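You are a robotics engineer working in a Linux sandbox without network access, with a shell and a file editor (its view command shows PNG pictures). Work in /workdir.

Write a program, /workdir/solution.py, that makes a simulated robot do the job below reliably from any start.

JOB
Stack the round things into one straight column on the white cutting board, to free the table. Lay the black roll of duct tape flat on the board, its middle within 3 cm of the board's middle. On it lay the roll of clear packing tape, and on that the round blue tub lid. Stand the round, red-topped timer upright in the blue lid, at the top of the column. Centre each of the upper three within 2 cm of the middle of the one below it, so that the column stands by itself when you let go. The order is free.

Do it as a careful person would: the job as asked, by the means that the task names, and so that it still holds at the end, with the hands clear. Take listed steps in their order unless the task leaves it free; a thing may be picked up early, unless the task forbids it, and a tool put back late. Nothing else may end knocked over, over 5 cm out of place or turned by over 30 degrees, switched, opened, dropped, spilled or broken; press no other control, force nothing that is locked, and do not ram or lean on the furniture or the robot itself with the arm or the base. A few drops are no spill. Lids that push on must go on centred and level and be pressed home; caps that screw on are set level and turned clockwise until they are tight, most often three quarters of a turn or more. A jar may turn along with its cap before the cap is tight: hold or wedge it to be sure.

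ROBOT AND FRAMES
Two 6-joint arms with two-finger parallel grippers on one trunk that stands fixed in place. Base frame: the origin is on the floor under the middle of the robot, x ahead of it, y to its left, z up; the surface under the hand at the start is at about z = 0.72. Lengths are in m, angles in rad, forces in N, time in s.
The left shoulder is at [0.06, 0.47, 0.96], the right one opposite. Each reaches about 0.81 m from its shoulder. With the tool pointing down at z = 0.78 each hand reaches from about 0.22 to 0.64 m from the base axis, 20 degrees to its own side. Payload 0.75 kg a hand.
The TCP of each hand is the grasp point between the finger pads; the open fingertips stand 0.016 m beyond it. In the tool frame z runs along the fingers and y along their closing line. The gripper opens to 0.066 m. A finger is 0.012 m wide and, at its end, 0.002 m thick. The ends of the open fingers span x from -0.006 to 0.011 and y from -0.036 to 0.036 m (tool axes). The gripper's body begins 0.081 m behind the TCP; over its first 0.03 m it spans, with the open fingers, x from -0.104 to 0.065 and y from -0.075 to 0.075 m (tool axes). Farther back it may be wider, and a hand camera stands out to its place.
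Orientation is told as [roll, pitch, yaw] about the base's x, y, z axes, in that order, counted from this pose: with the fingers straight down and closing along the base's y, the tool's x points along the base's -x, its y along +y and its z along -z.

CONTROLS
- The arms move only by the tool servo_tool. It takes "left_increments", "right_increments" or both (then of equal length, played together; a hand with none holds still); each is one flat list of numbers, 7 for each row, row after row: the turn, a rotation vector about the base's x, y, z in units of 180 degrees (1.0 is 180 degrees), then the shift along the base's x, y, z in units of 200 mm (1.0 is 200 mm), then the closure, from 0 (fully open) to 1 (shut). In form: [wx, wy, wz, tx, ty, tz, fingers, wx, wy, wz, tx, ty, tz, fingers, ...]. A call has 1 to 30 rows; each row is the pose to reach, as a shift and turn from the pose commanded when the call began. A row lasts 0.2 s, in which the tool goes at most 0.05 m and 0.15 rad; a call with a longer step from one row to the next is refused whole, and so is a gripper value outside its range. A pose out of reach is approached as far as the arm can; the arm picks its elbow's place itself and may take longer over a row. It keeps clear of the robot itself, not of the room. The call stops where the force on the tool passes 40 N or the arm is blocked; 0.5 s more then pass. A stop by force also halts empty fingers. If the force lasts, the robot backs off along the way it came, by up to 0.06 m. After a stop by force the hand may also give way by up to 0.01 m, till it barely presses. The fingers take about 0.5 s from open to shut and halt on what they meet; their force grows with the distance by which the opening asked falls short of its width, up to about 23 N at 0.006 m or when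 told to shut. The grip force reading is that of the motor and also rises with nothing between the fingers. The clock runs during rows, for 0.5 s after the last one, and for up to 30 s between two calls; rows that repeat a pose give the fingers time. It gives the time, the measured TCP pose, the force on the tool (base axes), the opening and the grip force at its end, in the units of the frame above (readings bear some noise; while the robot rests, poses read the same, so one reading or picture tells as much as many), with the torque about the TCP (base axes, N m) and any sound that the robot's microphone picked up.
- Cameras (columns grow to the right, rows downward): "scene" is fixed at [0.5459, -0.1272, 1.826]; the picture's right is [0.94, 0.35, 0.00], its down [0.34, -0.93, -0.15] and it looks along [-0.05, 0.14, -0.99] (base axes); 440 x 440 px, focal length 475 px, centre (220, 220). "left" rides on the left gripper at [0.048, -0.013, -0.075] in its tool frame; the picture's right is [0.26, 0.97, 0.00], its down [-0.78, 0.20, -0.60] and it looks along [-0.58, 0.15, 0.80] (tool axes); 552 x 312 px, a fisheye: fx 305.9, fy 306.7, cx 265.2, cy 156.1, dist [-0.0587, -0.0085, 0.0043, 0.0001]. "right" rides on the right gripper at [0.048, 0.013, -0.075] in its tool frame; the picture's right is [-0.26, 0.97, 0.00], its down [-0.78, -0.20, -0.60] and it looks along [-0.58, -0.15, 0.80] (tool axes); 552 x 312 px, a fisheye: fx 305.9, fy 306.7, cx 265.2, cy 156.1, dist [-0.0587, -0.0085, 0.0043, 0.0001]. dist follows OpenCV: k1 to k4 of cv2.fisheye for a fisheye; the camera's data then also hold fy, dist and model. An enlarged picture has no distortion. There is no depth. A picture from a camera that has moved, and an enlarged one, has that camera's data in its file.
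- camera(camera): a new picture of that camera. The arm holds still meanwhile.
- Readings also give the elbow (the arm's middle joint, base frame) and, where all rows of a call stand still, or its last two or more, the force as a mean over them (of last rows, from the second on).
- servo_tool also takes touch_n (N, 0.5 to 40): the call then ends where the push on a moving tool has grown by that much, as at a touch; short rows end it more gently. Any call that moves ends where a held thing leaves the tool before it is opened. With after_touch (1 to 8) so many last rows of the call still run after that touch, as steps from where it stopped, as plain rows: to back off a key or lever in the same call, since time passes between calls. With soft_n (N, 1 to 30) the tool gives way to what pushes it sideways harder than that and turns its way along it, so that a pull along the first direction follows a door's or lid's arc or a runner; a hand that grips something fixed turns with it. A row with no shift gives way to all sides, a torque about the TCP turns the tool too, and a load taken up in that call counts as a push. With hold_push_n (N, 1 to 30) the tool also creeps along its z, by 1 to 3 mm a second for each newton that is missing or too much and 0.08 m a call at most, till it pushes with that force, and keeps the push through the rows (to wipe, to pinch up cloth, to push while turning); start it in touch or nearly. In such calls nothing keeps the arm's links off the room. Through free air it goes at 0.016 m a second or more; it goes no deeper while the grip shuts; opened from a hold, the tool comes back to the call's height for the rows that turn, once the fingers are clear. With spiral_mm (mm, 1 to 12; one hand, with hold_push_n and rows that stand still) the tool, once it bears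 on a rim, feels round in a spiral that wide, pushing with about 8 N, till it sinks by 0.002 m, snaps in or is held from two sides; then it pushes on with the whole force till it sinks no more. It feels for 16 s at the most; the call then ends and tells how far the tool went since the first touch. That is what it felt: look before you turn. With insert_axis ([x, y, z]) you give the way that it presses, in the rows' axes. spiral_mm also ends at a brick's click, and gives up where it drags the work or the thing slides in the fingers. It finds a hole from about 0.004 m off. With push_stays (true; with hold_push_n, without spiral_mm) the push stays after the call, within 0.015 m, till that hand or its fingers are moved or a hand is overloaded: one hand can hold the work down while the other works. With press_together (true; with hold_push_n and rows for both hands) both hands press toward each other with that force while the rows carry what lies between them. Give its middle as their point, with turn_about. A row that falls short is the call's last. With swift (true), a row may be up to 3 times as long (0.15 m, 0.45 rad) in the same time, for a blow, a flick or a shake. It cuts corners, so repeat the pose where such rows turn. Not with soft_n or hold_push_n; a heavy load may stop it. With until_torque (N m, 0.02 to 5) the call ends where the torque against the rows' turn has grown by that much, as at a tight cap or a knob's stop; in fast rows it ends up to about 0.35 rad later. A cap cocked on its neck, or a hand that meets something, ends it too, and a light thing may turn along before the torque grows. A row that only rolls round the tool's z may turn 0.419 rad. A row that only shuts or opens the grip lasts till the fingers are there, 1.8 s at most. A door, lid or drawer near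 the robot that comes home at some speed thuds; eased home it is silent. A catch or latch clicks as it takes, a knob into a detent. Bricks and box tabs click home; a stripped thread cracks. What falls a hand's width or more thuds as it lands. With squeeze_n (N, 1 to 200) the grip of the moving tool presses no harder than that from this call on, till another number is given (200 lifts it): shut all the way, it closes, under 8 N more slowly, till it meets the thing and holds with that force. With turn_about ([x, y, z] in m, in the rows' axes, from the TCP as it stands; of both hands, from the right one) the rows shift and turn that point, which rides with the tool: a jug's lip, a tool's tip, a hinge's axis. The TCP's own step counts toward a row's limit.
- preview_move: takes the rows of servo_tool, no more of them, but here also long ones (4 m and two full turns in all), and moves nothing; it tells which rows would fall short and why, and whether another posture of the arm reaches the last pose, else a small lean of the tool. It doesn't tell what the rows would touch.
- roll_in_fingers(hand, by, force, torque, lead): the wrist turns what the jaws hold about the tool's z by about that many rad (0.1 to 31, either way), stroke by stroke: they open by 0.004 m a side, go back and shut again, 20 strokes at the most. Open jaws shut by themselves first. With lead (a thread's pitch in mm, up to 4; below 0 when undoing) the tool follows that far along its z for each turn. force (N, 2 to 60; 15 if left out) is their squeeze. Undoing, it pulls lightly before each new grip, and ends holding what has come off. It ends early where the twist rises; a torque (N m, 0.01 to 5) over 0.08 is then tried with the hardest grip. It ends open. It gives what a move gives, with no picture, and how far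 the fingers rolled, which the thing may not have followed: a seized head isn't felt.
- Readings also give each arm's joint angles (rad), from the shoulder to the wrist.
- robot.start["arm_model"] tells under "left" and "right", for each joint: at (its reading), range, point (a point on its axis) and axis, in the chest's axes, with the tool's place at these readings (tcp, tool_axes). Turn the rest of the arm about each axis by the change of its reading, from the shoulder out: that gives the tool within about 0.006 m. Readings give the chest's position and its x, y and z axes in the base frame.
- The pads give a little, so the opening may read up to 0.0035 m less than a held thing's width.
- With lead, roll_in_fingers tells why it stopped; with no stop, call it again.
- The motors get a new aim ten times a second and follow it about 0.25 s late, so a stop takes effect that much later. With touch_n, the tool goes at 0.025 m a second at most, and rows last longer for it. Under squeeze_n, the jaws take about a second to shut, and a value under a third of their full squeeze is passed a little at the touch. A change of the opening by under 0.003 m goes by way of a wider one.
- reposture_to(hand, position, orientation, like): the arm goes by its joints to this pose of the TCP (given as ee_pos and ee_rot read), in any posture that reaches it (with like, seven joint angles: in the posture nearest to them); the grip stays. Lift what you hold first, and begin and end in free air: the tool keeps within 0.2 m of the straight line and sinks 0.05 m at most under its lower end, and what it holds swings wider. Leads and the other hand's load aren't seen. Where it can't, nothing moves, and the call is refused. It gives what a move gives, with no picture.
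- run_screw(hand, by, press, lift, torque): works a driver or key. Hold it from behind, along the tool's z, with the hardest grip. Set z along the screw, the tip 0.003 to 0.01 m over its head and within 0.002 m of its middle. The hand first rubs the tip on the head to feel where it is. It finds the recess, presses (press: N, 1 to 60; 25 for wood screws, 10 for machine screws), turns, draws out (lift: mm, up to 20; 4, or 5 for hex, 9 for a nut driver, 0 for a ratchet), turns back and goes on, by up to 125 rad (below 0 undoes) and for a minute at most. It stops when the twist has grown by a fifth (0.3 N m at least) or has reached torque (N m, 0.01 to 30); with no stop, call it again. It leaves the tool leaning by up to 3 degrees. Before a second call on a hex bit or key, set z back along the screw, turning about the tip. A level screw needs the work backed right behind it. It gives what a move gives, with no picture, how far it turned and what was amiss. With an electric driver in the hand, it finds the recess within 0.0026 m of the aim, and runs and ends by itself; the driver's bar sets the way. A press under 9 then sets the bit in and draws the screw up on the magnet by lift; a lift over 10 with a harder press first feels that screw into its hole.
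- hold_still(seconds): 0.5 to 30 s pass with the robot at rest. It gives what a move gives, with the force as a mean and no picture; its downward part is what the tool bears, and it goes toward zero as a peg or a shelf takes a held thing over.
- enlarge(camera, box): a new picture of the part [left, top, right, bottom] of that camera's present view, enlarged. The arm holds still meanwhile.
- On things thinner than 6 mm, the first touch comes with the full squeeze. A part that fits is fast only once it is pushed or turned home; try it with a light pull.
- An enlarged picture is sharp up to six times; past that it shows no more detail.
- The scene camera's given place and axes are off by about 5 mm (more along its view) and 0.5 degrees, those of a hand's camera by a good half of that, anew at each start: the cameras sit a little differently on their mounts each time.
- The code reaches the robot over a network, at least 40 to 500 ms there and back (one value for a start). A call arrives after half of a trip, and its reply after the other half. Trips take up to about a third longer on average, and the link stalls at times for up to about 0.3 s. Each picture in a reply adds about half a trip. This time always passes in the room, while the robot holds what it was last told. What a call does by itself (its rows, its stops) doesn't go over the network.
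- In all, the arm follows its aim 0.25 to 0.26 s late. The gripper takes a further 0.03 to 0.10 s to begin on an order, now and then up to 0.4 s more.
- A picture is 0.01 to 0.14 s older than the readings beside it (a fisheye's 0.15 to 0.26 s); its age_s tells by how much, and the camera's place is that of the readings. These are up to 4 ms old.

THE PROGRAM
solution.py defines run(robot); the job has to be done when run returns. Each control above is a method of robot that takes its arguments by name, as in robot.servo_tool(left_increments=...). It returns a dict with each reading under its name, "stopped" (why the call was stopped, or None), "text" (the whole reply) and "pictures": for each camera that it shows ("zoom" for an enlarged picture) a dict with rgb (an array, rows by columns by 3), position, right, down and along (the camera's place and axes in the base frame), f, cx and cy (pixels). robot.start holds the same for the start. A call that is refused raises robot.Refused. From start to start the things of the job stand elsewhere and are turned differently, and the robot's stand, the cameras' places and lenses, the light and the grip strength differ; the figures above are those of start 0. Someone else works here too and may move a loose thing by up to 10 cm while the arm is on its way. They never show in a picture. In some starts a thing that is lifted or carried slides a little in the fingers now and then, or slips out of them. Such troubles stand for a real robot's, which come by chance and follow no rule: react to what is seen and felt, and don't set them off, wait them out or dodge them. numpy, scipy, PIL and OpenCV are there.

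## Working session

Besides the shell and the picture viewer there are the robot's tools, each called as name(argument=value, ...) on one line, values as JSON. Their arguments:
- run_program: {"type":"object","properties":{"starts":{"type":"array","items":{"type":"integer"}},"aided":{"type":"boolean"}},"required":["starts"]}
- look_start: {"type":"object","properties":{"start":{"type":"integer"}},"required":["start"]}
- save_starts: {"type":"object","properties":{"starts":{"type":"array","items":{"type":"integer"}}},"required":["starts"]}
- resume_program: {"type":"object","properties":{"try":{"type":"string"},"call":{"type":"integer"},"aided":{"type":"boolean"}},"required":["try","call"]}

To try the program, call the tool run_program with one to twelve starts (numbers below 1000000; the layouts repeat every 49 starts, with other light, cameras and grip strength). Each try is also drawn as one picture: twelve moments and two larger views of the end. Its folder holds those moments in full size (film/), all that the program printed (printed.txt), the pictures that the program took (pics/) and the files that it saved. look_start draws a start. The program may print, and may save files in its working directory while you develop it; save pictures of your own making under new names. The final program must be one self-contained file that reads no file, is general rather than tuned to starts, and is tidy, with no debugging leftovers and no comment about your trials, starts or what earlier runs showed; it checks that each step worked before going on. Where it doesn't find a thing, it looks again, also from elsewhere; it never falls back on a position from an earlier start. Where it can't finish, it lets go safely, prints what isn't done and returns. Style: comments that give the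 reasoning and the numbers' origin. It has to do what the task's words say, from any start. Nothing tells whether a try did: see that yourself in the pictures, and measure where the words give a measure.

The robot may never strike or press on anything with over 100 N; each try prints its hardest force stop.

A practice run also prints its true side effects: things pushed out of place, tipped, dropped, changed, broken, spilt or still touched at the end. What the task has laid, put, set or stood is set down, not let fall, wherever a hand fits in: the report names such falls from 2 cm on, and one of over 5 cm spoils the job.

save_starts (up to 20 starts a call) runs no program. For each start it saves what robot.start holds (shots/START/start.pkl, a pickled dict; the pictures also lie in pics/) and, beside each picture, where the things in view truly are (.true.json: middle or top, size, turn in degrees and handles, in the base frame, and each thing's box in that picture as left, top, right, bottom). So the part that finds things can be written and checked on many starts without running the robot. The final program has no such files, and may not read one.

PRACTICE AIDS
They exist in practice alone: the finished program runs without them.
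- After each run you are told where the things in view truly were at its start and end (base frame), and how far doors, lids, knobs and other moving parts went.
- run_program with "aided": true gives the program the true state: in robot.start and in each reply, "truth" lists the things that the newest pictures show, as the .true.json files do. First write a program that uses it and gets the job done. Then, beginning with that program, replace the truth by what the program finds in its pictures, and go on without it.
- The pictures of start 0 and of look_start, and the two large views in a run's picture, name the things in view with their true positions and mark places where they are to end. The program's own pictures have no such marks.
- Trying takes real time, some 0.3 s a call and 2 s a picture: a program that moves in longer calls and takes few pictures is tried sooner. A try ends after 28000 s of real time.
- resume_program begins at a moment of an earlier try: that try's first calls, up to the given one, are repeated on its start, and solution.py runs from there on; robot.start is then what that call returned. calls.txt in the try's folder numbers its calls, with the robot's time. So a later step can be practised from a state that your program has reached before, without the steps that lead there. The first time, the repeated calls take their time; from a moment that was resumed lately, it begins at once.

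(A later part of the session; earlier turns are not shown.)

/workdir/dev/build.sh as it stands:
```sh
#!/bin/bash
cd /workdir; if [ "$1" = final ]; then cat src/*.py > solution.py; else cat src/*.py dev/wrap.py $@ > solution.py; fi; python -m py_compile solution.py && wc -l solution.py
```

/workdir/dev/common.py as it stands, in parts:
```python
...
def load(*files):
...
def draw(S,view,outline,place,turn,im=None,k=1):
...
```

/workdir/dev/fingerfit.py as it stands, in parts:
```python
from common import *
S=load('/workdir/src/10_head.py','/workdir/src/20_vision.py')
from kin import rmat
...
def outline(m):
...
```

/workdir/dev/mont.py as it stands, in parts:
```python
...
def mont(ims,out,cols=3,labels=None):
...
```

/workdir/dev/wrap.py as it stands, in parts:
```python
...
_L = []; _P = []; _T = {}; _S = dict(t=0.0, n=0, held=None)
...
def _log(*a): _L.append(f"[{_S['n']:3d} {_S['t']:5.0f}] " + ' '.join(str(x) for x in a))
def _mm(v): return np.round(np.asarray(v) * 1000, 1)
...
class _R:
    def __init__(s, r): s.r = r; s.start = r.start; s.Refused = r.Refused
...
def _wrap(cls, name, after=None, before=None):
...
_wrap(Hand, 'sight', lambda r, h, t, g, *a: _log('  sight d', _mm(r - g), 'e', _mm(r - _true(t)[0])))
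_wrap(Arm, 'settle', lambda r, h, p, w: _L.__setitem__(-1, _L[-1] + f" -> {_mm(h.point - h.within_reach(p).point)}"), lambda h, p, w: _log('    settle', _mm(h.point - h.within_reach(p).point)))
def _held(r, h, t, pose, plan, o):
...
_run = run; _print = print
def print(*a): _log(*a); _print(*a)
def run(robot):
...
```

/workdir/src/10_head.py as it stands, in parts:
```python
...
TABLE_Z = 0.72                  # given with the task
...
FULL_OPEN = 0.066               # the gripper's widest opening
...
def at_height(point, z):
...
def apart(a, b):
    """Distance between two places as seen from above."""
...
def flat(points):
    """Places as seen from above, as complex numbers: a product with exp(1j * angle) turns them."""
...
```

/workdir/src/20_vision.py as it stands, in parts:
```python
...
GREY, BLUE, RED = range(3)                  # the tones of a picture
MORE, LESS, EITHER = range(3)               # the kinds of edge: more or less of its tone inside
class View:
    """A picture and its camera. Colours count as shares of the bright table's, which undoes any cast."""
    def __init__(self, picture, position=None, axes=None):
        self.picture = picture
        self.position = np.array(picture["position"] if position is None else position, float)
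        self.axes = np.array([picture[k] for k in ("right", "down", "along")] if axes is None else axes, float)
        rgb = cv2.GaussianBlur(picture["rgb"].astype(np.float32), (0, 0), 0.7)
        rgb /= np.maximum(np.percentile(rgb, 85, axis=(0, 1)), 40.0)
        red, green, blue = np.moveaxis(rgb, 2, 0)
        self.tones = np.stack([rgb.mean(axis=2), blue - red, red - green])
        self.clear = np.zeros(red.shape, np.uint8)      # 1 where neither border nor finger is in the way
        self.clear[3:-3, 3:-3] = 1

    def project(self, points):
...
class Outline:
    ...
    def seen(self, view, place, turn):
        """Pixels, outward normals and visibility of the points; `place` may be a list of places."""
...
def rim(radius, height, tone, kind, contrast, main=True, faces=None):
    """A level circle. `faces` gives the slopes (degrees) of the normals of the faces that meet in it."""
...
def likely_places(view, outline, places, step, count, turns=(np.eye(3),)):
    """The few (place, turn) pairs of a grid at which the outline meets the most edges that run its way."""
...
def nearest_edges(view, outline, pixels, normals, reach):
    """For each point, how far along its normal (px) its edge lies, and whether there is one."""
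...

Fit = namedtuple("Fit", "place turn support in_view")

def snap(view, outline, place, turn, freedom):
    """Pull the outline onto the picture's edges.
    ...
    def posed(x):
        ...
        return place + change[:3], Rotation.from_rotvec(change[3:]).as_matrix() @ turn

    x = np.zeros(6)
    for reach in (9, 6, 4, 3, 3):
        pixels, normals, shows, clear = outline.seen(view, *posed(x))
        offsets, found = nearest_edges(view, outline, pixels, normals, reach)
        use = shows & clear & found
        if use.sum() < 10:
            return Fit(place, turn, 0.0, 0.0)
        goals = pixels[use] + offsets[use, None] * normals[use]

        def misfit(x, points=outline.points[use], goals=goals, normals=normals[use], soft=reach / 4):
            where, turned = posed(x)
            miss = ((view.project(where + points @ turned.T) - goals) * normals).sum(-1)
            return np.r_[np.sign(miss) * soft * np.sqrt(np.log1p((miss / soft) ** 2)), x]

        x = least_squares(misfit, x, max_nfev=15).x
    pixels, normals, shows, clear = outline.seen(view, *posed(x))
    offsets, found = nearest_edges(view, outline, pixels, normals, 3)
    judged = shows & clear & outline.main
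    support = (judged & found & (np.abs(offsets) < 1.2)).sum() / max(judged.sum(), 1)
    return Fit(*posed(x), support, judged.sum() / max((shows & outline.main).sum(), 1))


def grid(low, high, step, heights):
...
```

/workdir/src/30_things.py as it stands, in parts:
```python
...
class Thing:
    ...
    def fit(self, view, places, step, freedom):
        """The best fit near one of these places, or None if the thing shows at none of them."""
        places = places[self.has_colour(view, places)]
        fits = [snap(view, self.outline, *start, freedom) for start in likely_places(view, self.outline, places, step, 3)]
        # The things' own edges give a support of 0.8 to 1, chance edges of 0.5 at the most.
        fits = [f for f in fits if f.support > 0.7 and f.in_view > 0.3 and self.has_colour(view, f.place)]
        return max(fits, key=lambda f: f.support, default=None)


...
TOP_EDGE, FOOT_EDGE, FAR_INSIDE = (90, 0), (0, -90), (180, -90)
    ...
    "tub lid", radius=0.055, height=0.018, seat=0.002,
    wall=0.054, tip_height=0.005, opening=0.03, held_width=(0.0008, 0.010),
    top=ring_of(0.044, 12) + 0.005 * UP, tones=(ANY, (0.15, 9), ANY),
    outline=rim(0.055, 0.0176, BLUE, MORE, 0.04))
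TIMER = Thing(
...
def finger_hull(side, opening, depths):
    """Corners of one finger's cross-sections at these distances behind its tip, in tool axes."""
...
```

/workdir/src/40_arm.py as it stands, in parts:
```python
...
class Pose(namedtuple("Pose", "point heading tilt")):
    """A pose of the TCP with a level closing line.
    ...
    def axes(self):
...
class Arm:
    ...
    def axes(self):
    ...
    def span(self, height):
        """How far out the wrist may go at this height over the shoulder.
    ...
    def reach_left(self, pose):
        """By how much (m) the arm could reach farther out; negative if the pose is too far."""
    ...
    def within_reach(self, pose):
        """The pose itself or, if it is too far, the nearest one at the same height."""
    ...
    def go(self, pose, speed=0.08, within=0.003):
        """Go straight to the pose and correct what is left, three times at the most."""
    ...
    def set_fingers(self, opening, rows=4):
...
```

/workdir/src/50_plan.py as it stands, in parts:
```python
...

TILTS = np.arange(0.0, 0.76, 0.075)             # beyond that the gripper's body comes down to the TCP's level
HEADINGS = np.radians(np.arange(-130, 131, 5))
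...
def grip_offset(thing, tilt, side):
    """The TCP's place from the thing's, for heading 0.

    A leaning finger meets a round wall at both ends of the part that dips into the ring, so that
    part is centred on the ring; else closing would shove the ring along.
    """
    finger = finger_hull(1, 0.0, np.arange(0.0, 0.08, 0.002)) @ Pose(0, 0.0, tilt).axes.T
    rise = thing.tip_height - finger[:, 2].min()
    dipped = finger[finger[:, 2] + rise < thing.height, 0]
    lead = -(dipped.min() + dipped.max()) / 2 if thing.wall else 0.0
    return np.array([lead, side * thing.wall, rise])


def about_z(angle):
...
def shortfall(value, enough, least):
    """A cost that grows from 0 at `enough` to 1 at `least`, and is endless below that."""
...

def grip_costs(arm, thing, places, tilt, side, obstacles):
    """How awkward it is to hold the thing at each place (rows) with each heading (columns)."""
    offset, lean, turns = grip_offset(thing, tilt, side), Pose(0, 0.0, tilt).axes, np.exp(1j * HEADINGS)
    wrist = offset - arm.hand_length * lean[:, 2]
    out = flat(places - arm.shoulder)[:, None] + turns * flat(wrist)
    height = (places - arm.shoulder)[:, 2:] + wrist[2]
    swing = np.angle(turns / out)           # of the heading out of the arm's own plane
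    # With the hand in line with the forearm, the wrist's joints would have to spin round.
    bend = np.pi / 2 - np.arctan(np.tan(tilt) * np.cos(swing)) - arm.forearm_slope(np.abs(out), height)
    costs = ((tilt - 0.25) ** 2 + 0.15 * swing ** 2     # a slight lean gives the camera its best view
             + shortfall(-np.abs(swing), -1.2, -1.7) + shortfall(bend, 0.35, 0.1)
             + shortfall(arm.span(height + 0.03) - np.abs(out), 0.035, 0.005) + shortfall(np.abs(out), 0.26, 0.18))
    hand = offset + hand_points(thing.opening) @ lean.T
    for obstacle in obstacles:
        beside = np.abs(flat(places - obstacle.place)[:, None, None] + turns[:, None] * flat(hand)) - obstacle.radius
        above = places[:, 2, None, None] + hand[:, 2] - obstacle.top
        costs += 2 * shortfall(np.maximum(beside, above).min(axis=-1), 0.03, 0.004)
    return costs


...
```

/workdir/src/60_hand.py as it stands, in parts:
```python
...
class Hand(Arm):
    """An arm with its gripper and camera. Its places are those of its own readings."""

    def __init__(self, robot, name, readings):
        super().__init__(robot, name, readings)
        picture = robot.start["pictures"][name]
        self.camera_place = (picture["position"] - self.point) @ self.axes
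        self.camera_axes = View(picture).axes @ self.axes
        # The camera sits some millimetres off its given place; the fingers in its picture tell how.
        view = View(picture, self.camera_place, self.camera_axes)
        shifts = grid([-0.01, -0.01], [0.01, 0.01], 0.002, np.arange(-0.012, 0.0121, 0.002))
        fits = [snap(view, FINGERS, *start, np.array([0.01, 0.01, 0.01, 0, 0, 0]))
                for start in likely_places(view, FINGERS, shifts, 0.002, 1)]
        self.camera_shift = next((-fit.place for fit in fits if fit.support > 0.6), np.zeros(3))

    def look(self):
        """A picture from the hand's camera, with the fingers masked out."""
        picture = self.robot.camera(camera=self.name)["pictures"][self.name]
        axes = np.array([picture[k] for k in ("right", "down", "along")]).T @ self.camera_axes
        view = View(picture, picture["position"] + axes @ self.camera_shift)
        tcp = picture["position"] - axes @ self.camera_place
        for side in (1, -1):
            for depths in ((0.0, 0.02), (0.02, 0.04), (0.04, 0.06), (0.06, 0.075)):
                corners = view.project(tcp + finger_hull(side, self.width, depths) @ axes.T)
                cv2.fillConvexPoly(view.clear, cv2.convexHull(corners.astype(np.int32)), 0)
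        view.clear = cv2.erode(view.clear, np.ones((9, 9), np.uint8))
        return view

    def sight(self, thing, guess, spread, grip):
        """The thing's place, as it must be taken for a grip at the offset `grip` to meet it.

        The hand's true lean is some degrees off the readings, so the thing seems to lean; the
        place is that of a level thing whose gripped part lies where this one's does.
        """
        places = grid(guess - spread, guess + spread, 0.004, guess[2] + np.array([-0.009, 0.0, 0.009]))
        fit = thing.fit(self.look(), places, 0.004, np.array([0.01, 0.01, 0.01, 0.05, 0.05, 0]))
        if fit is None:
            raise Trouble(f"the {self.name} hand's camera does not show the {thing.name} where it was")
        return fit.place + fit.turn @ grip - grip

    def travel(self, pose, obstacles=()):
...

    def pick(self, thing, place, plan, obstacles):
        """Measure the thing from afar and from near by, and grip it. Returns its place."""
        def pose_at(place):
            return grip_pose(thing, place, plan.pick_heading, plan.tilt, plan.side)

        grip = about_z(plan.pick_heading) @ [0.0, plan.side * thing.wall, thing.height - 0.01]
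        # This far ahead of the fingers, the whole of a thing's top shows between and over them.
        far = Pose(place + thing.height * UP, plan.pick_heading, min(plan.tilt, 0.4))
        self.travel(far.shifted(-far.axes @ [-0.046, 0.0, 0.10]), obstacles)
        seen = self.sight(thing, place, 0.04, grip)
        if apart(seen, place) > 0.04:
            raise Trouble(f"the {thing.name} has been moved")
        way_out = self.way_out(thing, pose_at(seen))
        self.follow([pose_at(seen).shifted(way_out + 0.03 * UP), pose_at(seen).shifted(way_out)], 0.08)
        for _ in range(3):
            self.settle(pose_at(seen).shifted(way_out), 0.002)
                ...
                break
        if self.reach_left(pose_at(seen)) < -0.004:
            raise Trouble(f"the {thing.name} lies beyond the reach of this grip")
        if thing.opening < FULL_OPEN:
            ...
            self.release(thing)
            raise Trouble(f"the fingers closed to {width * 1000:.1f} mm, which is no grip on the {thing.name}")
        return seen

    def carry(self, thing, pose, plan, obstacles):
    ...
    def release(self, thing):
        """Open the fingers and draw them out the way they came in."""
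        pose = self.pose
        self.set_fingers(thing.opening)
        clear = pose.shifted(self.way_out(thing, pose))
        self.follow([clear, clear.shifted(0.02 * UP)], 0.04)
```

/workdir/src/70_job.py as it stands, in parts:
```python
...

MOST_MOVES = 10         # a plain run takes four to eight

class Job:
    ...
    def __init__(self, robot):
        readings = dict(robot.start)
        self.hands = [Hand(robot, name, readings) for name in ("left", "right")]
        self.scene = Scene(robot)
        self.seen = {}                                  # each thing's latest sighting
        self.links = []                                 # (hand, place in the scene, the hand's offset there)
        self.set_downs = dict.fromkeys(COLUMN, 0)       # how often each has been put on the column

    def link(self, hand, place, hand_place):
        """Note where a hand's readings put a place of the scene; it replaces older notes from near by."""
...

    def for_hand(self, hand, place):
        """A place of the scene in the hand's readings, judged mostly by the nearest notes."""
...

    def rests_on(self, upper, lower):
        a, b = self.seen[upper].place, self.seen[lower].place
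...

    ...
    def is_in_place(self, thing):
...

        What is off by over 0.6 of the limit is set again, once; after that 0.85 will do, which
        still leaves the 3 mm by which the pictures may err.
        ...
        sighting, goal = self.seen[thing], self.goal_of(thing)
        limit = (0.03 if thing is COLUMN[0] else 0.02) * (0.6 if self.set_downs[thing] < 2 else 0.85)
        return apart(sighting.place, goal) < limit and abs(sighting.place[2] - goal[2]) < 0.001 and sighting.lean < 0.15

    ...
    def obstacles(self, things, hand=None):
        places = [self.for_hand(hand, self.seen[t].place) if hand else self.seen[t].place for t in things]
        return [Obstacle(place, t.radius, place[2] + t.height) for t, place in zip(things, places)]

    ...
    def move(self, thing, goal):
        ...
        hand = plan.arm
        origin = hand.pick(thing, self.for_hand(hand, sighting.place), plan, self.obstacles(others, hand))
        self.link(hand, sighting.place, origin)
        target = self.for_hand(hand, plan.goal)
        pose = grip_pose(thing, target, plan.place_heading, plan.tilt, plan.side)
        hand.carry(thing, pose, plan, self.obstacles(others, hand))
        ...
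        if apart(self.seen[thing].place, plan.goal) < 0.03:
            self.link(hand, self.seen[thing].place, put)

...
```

View /workdir/dev/a.png

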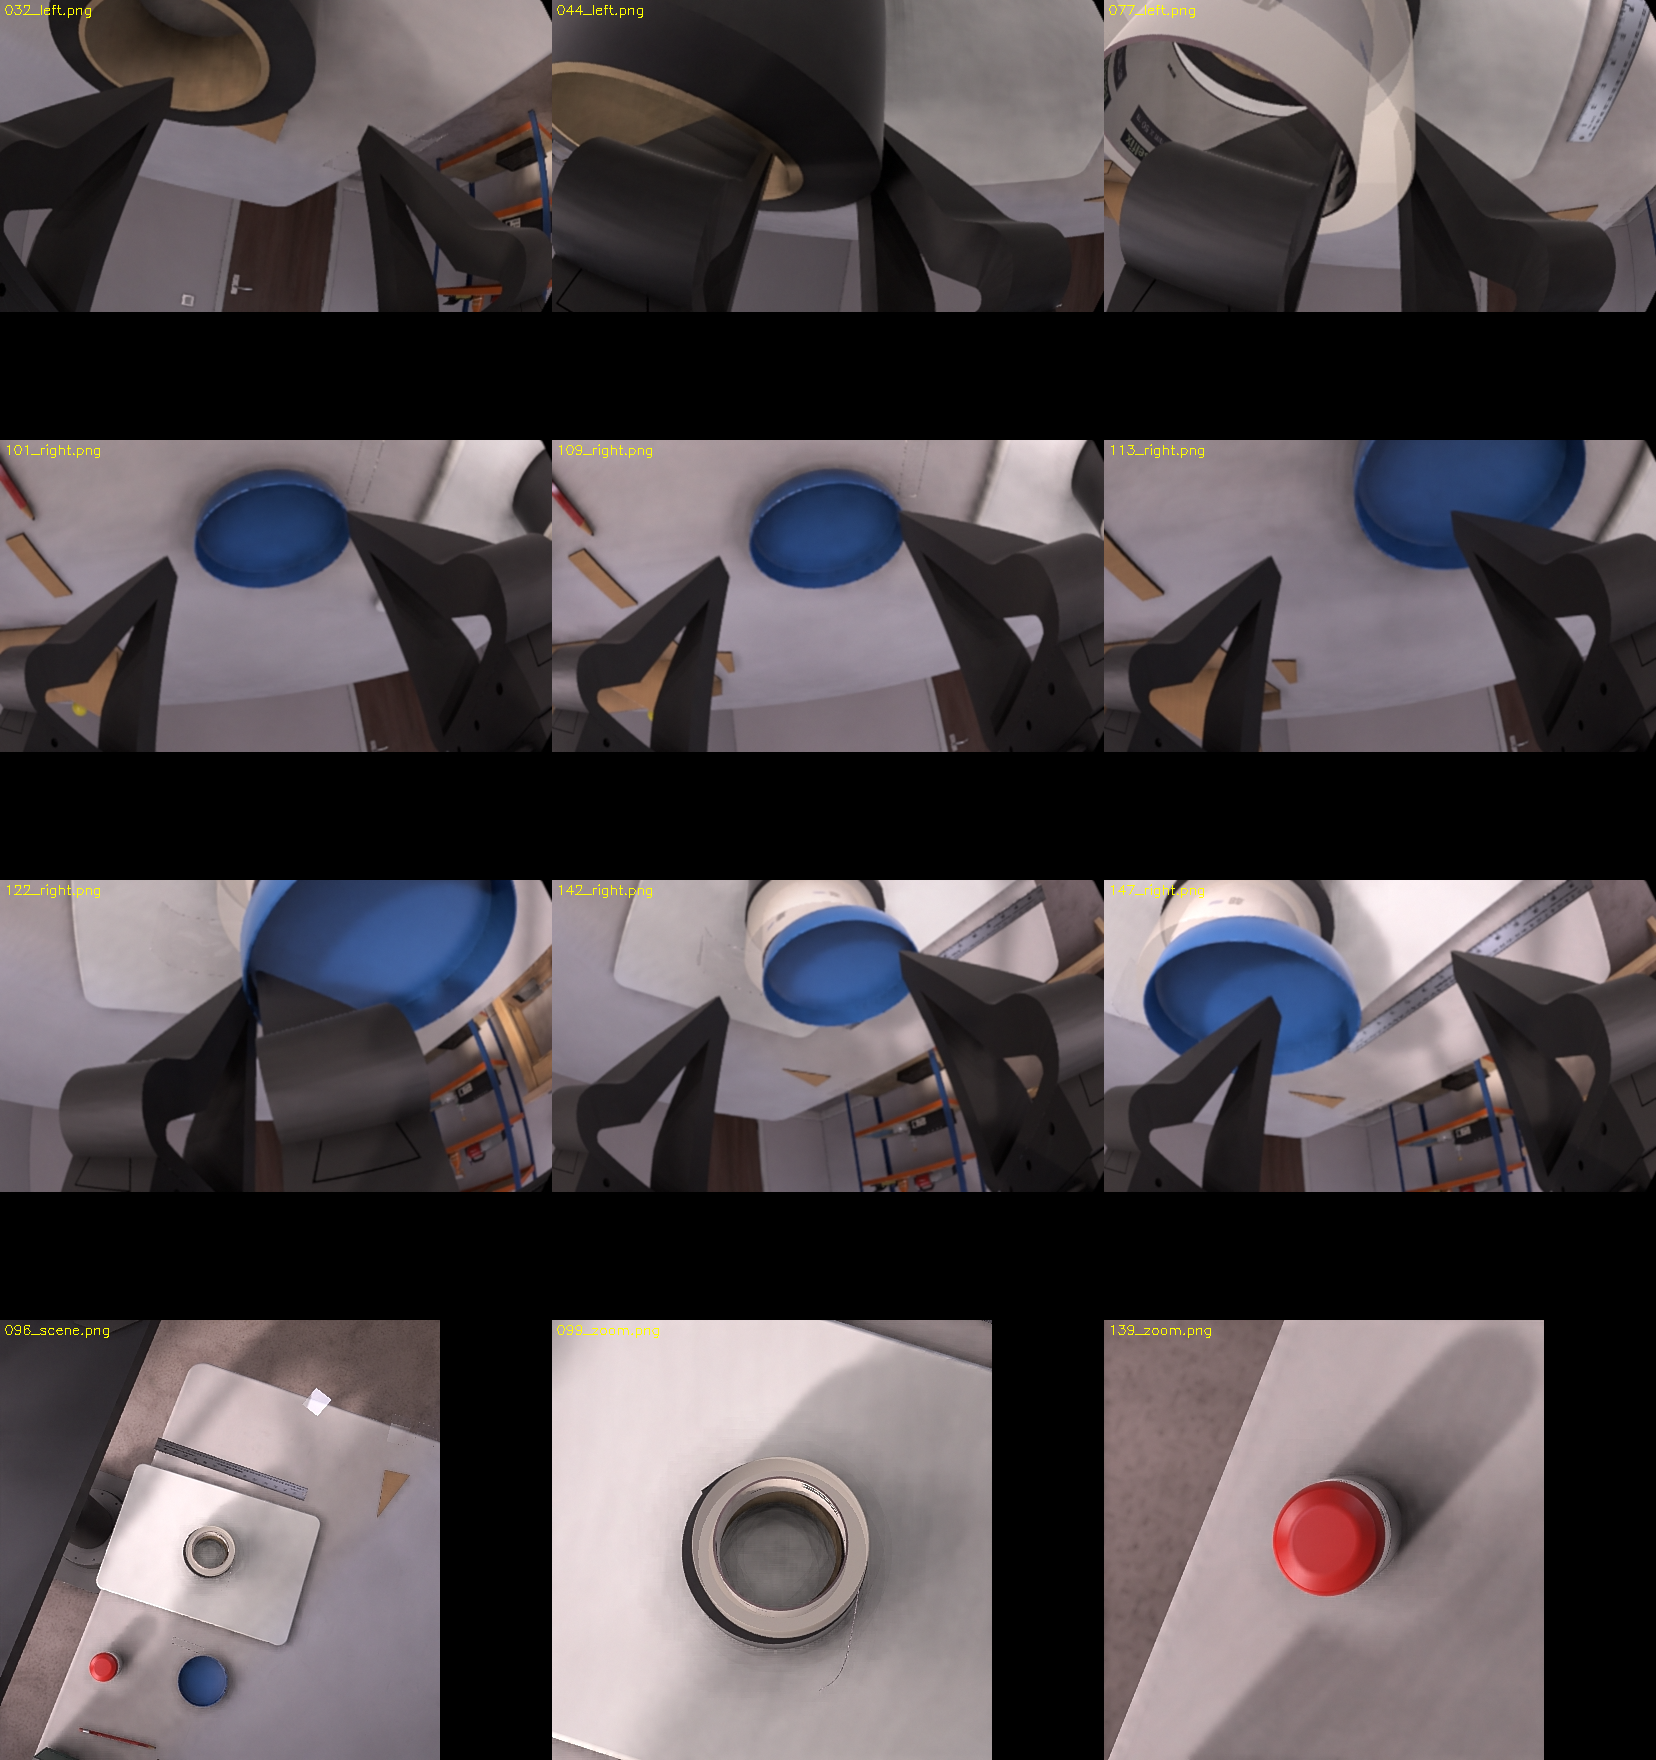

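```bash
cd /workdir && cat runs/007_start0/pics/101_right.json | head -c 700; cd dev && cat > lid.py <<'E'
from common import *
S=load(*[f'/workdir/src/{n}.py' for n in('10_head','20_vision','30_things','40_arm','50_plan','60_hand')])
from scipy.optimize import least_squares
from scipy.spatial.transform import Rotation as Rot
I=np.eye(3);rim=S.rim
it=pickle.load(open('items.pkl','rb'))
def pic(p):
    c=json.load(open(p[:-3]+'json'));c['rgb']=cv2.imread(p)[:,:,::-1].copy()
    for k in('position','right','down','along'):c[k]=np.array(c[k])
    return c
class R:
    def camera(s,camera): return {'pictures':{camera:s.p}}
r=R();r.start=pickle.load(open('/workdir/shots/0/start.pkl','rb'));h=S.Hand(r,'right',dict(r.start))
V=[]
def chroma(v):
    rgb=cv2.GaussianBlur(v.picture['rgb'].astype(np.float32),(0,0),.7);rgb/=np.maximum(np.percentile(rgb,85,axis=(0,1)),40.)
    v.tones[1]=(rgb[...,2]-rgb[...,0])/(rgb.mean(2)+.5);return v
for n,t in [(101,(.565,-.283,.72)),(113,(.565,-.283,.72)),(142,(.478,0,.828)),(147,(.478,0,.828)),(186,(.478,0,.828))]:
    r.p=pic(f'/workdir/runs/007_start0/pics/{n}_right.png');V.append([n,'far',chroma(h.look()),None,np.array([.01,.01,.01,.05,.05,0]),np.array(t)])
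off={st:np.array(F[0])-t for st,k,p,pos,ax,cl,F,fr,t in it['duct tape'] if k=='zoom'}
for st,k,p,pos,ax,cl,F,fr,t in it['tub lid']:
    v=S.View(p,pos,ax);v.clear=cl;V.append([st,k,chroma(v),None,fr,t])
model=lambda m:(rim(m[0],.018,S.BLUE,S.MORE,.04,faces=(90,0))+rim(m[1],m[2],S.BLUE,S.MORE,.04,faces=(0,-30))+rim(m[3],m[4],S.BLUE,S.MORE,.04,faces=(-30,-60))+rim(m[5],m[6],S.BLUE,S.MORE,.04,faces=(-60,-90))
   +rim(m[7],.018,S.GREY,S.EITHER,.03,False,faces=(0,-90)))
m=np.array([.055,.055,.009,.053,.004,.049,.001,.0545]);m0=m.copy()
for e in V:
    st,k,v,_,fr,t=e
    G,step=(S.grid(t-.03,t+.03,.002,[.72]),.002) if k=='zoom' else (S.grid(t-.02,t+.02,.003,t[2]+np.arange(-.012,.0121,.004)),.003)
    e[3]=max([S.snap(v,model(m),p,I,fr) for p,_ in S.likely_places(v,model(m),G,step,3)],key=lambda f:f.support)
for i in range(5):
    o=model(m);C=[]
    for e in V:
        st,k,v,f,fr,t=e;f=e[3]=S.snap(v,o,f.place,f.turn,fr)
        px,nn,sh,cl=o.seen(v,f.place,f.turn);d,fo=S.nearest_edges(v,o,px,nn,4);C.append((px+d[:,None]*nn,nn*(fo&cl&sh)[:,None]))
    K=len(m)
    def res(x):
        P=model(x[:K]).points;X=x[K:].reshape(-1,5);r=[(x[:K]-m0)/.002]
        for (st,k,v,f,fr,t),xx,(g,nn) in zip(V,X,C):
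            Rm=Rot.from_rotvec([*xx[3:],0]).as_matrix()
            r.append(((v.project(P@Rm.T+xx[:3])-g)*nn).sum(1))
            r.append((xx[:3]-t-(off[st] if k=='zoom' else 0))/(np.array([.01,.01,.004]) if k=='zoom' else .003)); r.append(xx[3:]/(.005 if k=='zoom' else .04))
        return np.concatenate(r)
    x0=np.r_[m,np.concatenate([np.r_[e[3].place,Rot.from_matrix(e[3].turn).as_rotvec()[:2]] for e in V])]
    x=least_squares(res,x0,loss='soft_l1',x_scale=np.r_[np.full(K,.001),np.tile([.001,.001,.001,.01,.01],len(V))],max_nfev=8).x;m=x[:K]
print(m);o=model(m)
for e in V: e[3]=S.snap(e[2],o,e[3].place,I,e[4])
for kind in('zoom','far','near'):
    print('  ',kind,' | '.join(f"{st}: {F.support:.2f} {np.round((F.place-t)*1000).astype(int)} {np.round(np.degrees(Rot.from_matrix(F.turn).as_rotvec()[:2])).astype(int) if kind!='zoom' else ''}" for st,k,v,F,fr,t in V if k==kind))
ims=[]
for st,k,v,F,fr,t in V:
    if k=='zoom':continue
    im=draw(S,v,o,F.place,F.turn,k=2);u=int(np.clip(v.project(F.place)[0]*2-260,0,1104-520));ims.append(im[:400,u:u+520])
mont(ims[:12],'a.png',3)
E
rm a.png; time python lid.py
```

```text
{"position": [0.4116, -0.3231, 0.8654], "right": [-0.1122, 0.9894, 0.0918], "down": [0.5403, -0.0168, 0.8412], "along": [0.8339, 0.1441, -0.5327], "f": 305.9, "cx": 265.2, "cy": 156.1, "fy": 306.7, "dist": [-0.0587, -0.0085, 0.0043, 0.0001], "model": "fisheye", "age_s": 0.222}[0.0546 0.0539 0.003  0.0539 0.0029 0.049  0.001  0.0544]
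   zoom 2: 0.86 [-11   3   6]  | 3: 0.82 [ 2  1 -1]  | 6: 0.96 [ 8 -5  0]  | 9: 0.91 [  1   1 -10]  | 10: 0.71 [-2 -7 -1]  | 13: 0.95 [-4  7 11]  | 18: 0.86 [ 1 -4  2]  | 19: 0.84 [  1 -17   8] 
   far 101: 0.94 [-3 -1 -9] [-3  2] | 113: 0.96 [-4 -4 -7] [-2  3] | 142: 0.96 [-7 -5 -6] [-3  1] | 147: 0.95 [ 2 -2 -1] [-3  1] | 186: 0.95 [ 2 -2 -1] [-3  1] | 2: 0.96 [ 1  0 -2] [0 1] | 6: 0.92 [ 0 -1 -3] [-1  1] | 13: 0.88 [3 2 0] [1 0] | 18: 0.98 [6 0 9] [ 2 -2]
   near 2: 1.00 [ 1 -1  0] [0 1] | 6: 1.00 [-3 -6 -3] [-2  0] | 13: 0.96 [0 0 0] [ 1 -1] | 18: 0.93 [-3  5  3] [ 3 -1]
real	0m38.393s
user	0m42.334s
sys	0m2.763s
```

View /workdir/dev/a.png

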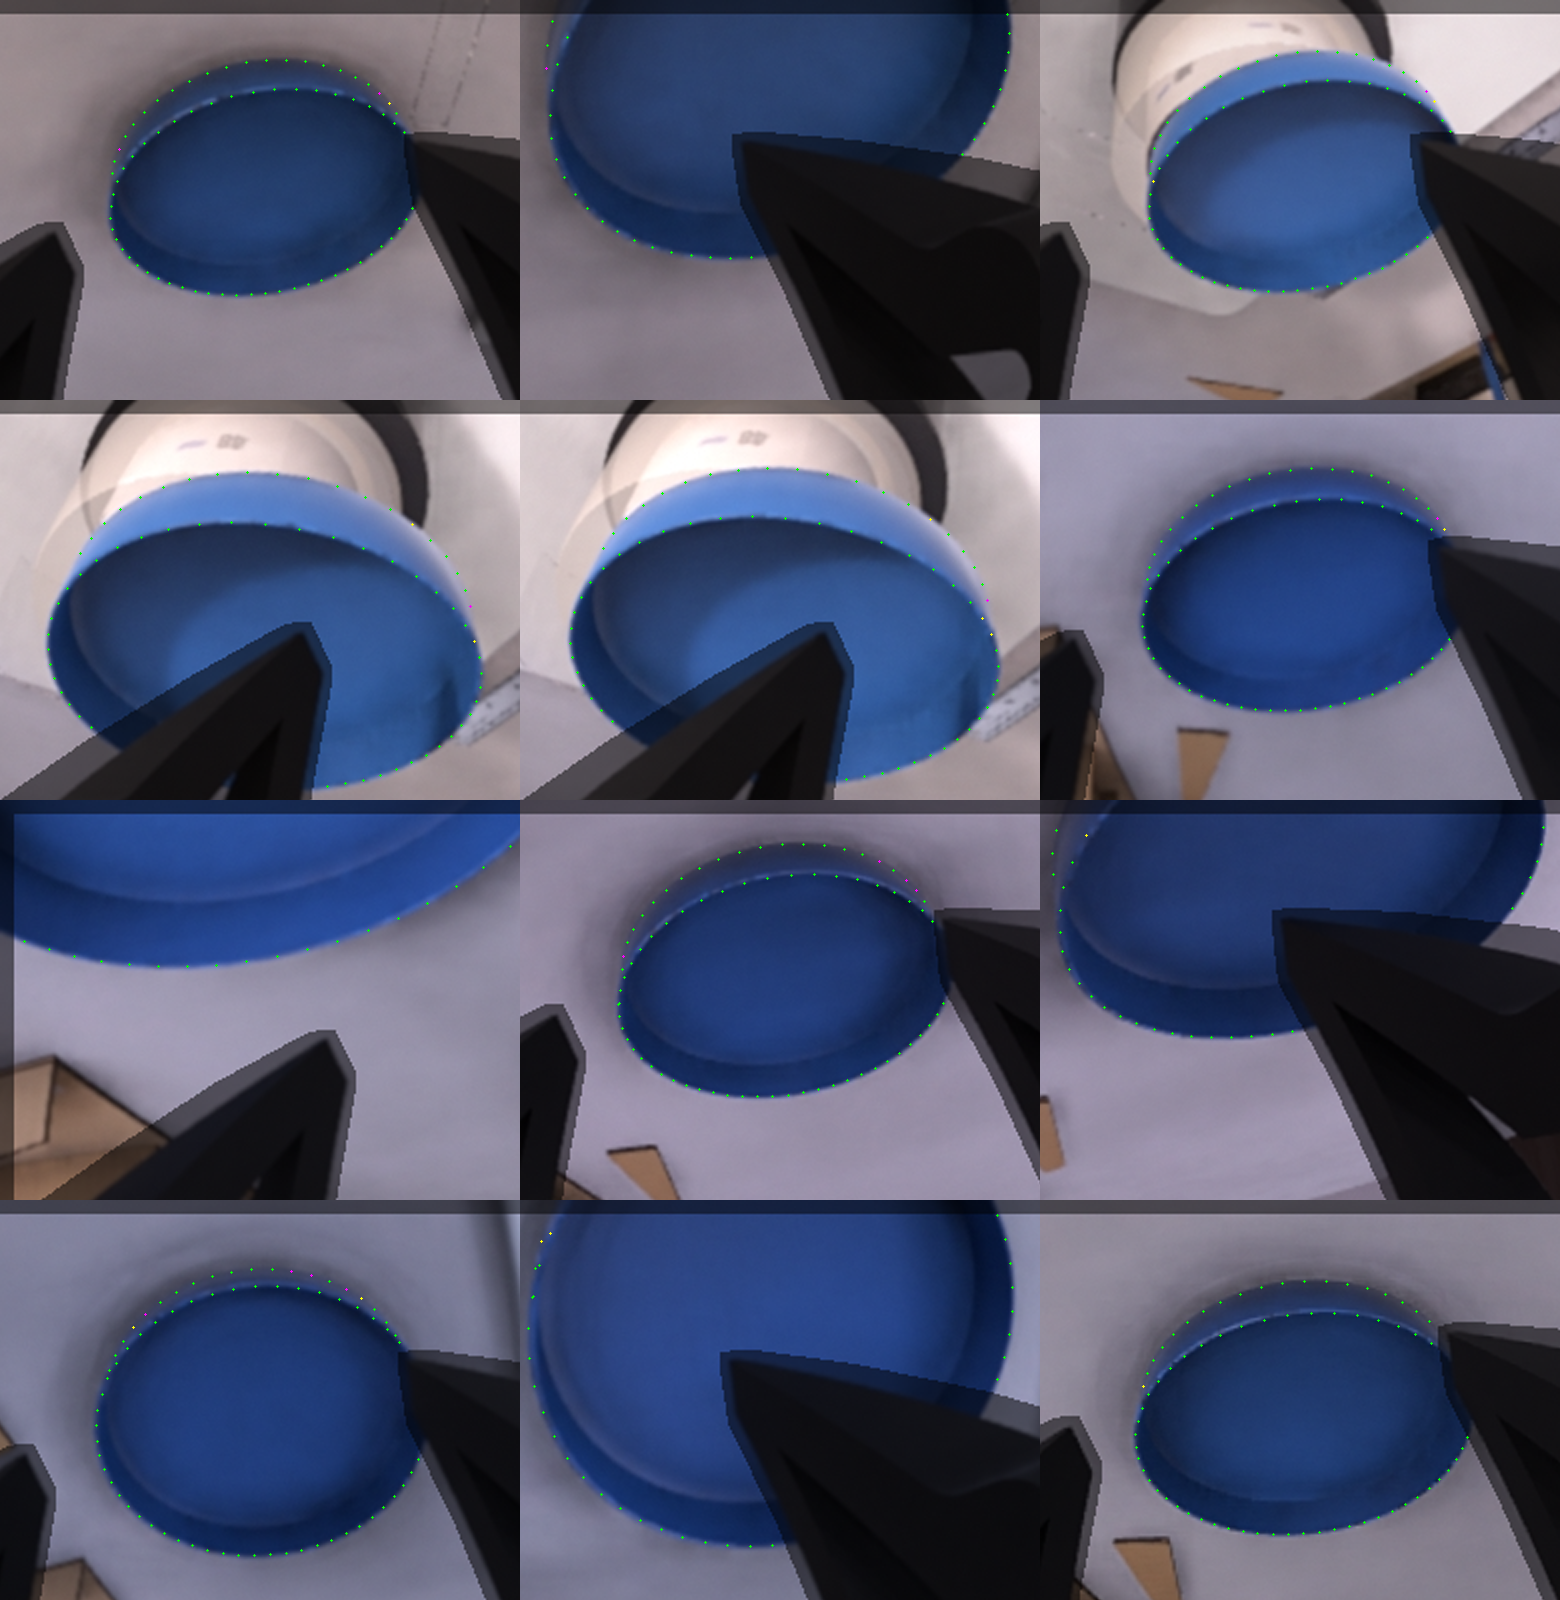

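```bash
cd /workdir && python - <<'E'
def sub(f,*pairs):
    s=open(f).read()
    for a,b in pairs:
        assert s.count(a)==1,(f,a,s.count(a)); s=s.replace(a,b)
    open(f,'w').write(s)
open('dev/ed.py','w').write('''def sub(f,*pairs):
    f='/workdir/'+f;s=open(f).read()
    for a,b in pairs:
        assert s.count(a)==1,(f,a,s.count(a)); s=s.replace(a,b)
    open(f,'w').write(s)
''')
sub('src/20_vision.py',
('''        self.tones = np.stack([rgb.mean(axis=2), blue - red, red - green])
''','''        grey = rgb.mean(axis=2)
        self.tones = np.stack([grey, (blue - red) / (grey + 0.5), red - green])     # blue counts in shade too
'''),
('"place turn support in_view")','"place turn support in_view matches")'),
('return Fit(place, turn, 0.0, 0.0)','return Fit(place, turn, 0.0, 0.0, 0)'),
('''    judged = shows & clear & outline.main
    support = (judged & found & (np.abs(offsets) < 1.2)).sum() / max(judged.sum(), 1)
    return Fit(*posed(x), support, judged.sum() / max((shows & outline.main).sum(), 1))
''','''    matched = shows & clear & found & (np.abs(offsets) < 1.2)
    main, judged = shows & outline.main, shows & clear & outline.main
    return Fit(*posed(x), (matched & main).sum() / max(judged.sum(), 1), judged.sum() / max(main.sum(), 1), matched.sum())
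'''))
sub('src/30_things.py',
('''return max(fits, key=lambda f: f.support, default=None)''','''return max(fits, key=lambda f: f.matches, default=None)'''),
('''    outline=rim(0.055, 0.0176, BLUE, MORE, 0.04))''','''    outline=rim(0.0546, 0.018, BLUE, MORE, 0.04, faces=TOP_EDGE)
    + rim(0.0544, 0.018, GREY, EITHER, 0.03, main=False, faces=FOOT_EDGE)   # the glossy wall may mirror the table
    + rim(0.0539, 0.003, BLUE, MORE, 0.04, main=False, faces=FOOT_EDGE))'''),
('tip_height=0.005, opening=0.03','tip_height=0.007, opening=0.03'))
sub('src/50_plan.py',
('TILTS = np.arange(0.0, 0.76, 0.075)             # beyond that the gripper\'s body comes down to the TCP\'s level',
 'TILTS = np.arange(0.0, 1.06, 0.075)             # more lean reaches farther, till the gripper meets the table'),
('''    A leaning finger meets a round wall at both ends of the part that dips into the ring, so that
    part is centred on the ring; else closing would shove the ring along.
    """
    finger = finger_hull(1, 0.0, np.arange(0.0, 0.08, 0.002)) @ Pose(0, 0.0, tilt).axes.T
    rise = thing.tip_height - finger[:, 2].min()
    dipped = finger[finger[:, 2] + rise < thing.height, 0]
    lead = -(dipped.min() + dipped.max()) / 2 if thing.wall else 0.0
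    return np.array([lead, side * thing.wall, rise])
''','''    A leaning finger meets a round wall at both ends of the part that dips into the ring. That part
    is kept under 5 cm long, to fit the hole, and is centred on it, or closing would shove the ring.
    """
    finger = finger_hull(1, 0.0, np.arange(0.0, 0.08, 0.002)) @ Pose(0, 0.0, tilt).axes.T
    over_tip = finger[:, 2] - finger[:, 2].min()
    if not thing.wall:
        return np.array([0.0, 0.0, thing.tip_height - finger[:, 2].min()])
    depth = min(thing.height - thing.tip_height, 0.045 / np.tan(tilt + 0.245))      # 0.245: the finger's taper
    dipped = finger[over_tip < depth, 0]
    return np.array([-(dipped.min() + dipped.max()) / 2, side * thing.wall, thing.height - depth - finger[:, 2].min()])
'''),
('''def grip_costs(arm, thing, places, tilt, side, obstacles):
    """How awkward it is to hold the thing at each place (rows) with each heading (columns)."""
''','''def grip_costs(arm, thing, places, tilt, side, obstacles):
    """How awkward it is to hold the thing at each place of the scene (rows) with each heading (columns)."""
'''),
('''    out = flat(places - arm.shoulder)[:, None] + turns''','''    out = flat(arm.from_scene(places) - arm.shoulder)[:, None] + turns'''),
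('''shortfall(arm.span(height + 0.03) - np.abs(out), 0.035, 0.005)''','''shortfall(arm.span(height + 0.02) - np.abs(out), 0.035, 0.0)'''),
('''    for obstacle in obstacles:
        beside''','''    costs += shortfall(hand[hand[:, 0] < -0.06, 2].min() + places[:, 2:] - TABLE_Z, 0.035, 0.012)
    for obstacle in obstacles:
        beside'''))
sub('src/60_hand.py',
('''    def __init__(self, robot, name, readings):
        super().__init__(robot, name, readings)
''','''    def __init__(self, robot, name, readings, links):
        super().__init__(robot, name, readings)
        self.links = links      # shared by both hands: (hand, place in the scene, that hand's offset there)
'''),
('''    def look(self):''','''    def link(self, scene_place, place):
        """Note where this hand's readings put a place of the scene; older notes from near by go."""
        self.links[:] = [link for link in self.links if apart(link[1], scene_place) > 0.08]
        self.links.append((self, scene_place, at_height(place - scene_place, 0.0)))

    def from_scene(self, places):
        """Places of the scene in this hand's readings, judged mostly by its own and the nearest notes."""
        if not self.links:
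            return places
        weights = np.stack([(2 if hand is self else 1) / (np.abs(flat(places - there)) ** 2 + 0.05 ** 2)
                            for hand, there, _ in self.links], axis=-1)
        return places + weights / weights.sum(-1, keepdims=True) @ np.array([link[2] for link in self.links])

    def look(self):'''),
('''        """The thing's place, as it must be taken for a grip at the offset `grip` to meet it.

        The hand's true lean is some degrees off the readings, so the thing seems to lean; the
        place is that of a level thing whose gripped part lies where this one's does.
        """''','''        """The place of a level thing whose part at the offset `grip` lies where this one's does."""'''),
('''        return fit.place + fit.turn @ grip - grip
''','''        way = fit.place + fit.turn @ grip - self.point
        # A slight lean is the hand's own, which is up to 6 degrees off its readings, so the true
        # way to the thing is turned back by as much. A greater one is the thing's.
        return self.point + (way @ fit.turn if fit.turn[2, 2] > np.cos(0.11) else way) - grip
'''),
('''    def pick(self, thing, place, plan, obstacles):
        """Measure the thing from afar and from near by, and grip it. Returns its place."""
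''','''    def pick(self, thing, scene_place, plan, obstacles):
        """Measure the thing from afar and from near by, and grip it."""
'''),
('''        grip = about_z(plan.pick_heading)''','''        place = self.from_scene(scene_place)
        grip = about_z(plan.pick_heading)'''),
('''        if self.reach_left(pose_at(seen)) < -0.004:''','''        self.link(scene_place, seen)
        if self.reach_left(pose_at(seen)) < -0.006:'''),
('''which is no grip on the {thing.name}")
        return seen
''','''which is no grip on the {thing.name}")
'''),
('''        """Open the fingers and draw them out the way they came in."""
        pose = self.pose
        self.set_fingers(thing.opening)
''','''        """Open the fingers a little, so that they drag nothing, and draw them out the way they came in."""
        pose = self.pose
        self.set_fingers(min(self.width + 0.014, FULL_OPEN))
'''))
s=open('src/70_job.py').read()
a=s.index("    def link(self, hand");b=s.index("    def rests_on")
s=s[:a]+s[b:];open('src/70_job.py','w').write(s)
sub('src/70_job.py',
('''        readings = dict(robot.start)
        self.hands = [Hand(robot, name, readings) for''','''        readings, links = dict(robot.start), []
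        self.hands = [Hand(robot, name, readings, links) for'''),
('''        self.links = []                                 # (hand, place in the scene, the hand's offset there)
''',''),
('self.for_hand(hand, self.seen[t].place)','hand.from_scene(self.seen[t].place)'),
('''        origin = hand.pick(thing, self.for_hand(hand, sighting.place), plan, self.obstacles(others, hand))
        self.link(hand, sighting.place, origin)
        target = self.for_hand(hand, plan.goal)
''','''        hand.pick(thing, sighting.place, plan, self.obstacles(others, hand))
        target = hand.from_scene(plan.goal)
'''),
('self.link(hand, self.seen[thing].place, put)','hand.link(self.seen[thing].place, put)'),
('over 0.6 of the limit','over 0.7 of the limit'),('(0.6 if self','(0.7 if self'),('MOST_MOVES = 10 ','MOST_MOVES = 12 '))
sub('dev/wrap.py',("_wrap(Arm, 'settle', lambda r, h, p, w: _L.__setitem__(-1, _L[-1] + f\" -> {_mm(h.point - h.within_reach(p).point)}\"), lambda h, p, w: _log('    settle', _mm(h.point - h.within_reach(p).point)))",
"_wrap(Arm, 'settle', lambda r, h, p, w: _log('    settle', _S['e'], '->', _mm(h.point - h.within_reach(p).point)), lambda h, p, w: _S.update(e=_mm(h.point - h.within_reach(p).point)))"),
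("def print(*a): _log(*a); _print(*a)","def print(*a): _log(*a); _print(*a)"))
E
cat > dev/lg.py <<'E'
import sys,glob,re
# condensed view of logs: lg.py 008 [starts]
for f in sorted(glob.glob(f'/workdir/runs/{sys.argv[1]}_start*/log.txt'),key=lambda f:int(f.split('start')[1].split('/')[0])):
    st=f.split('start')[1].split('/')[0]
    if sys.argv[2:] and st not in sys.argv[2:]: continue
    print('=====',st)
    for l in open(f):
        l=re.sub(r' +',' ',l.rstrip()).replace('[ ','[').replace(' ]',']')
        if 'settle' in l and 'survey' not in l: continue
        if 'survey' in l: l=l.split('survey')[0]+'survey '+' | '.join(p.split()[0]+' '+p[p.index(' e['):].strip() for p in l.split('survey ')[1].split(' | '))
        if 'PICK' in l: print(l)
        else: print('   ',l)
E
dev/build.sh
```

```text
1114 solution.py
```

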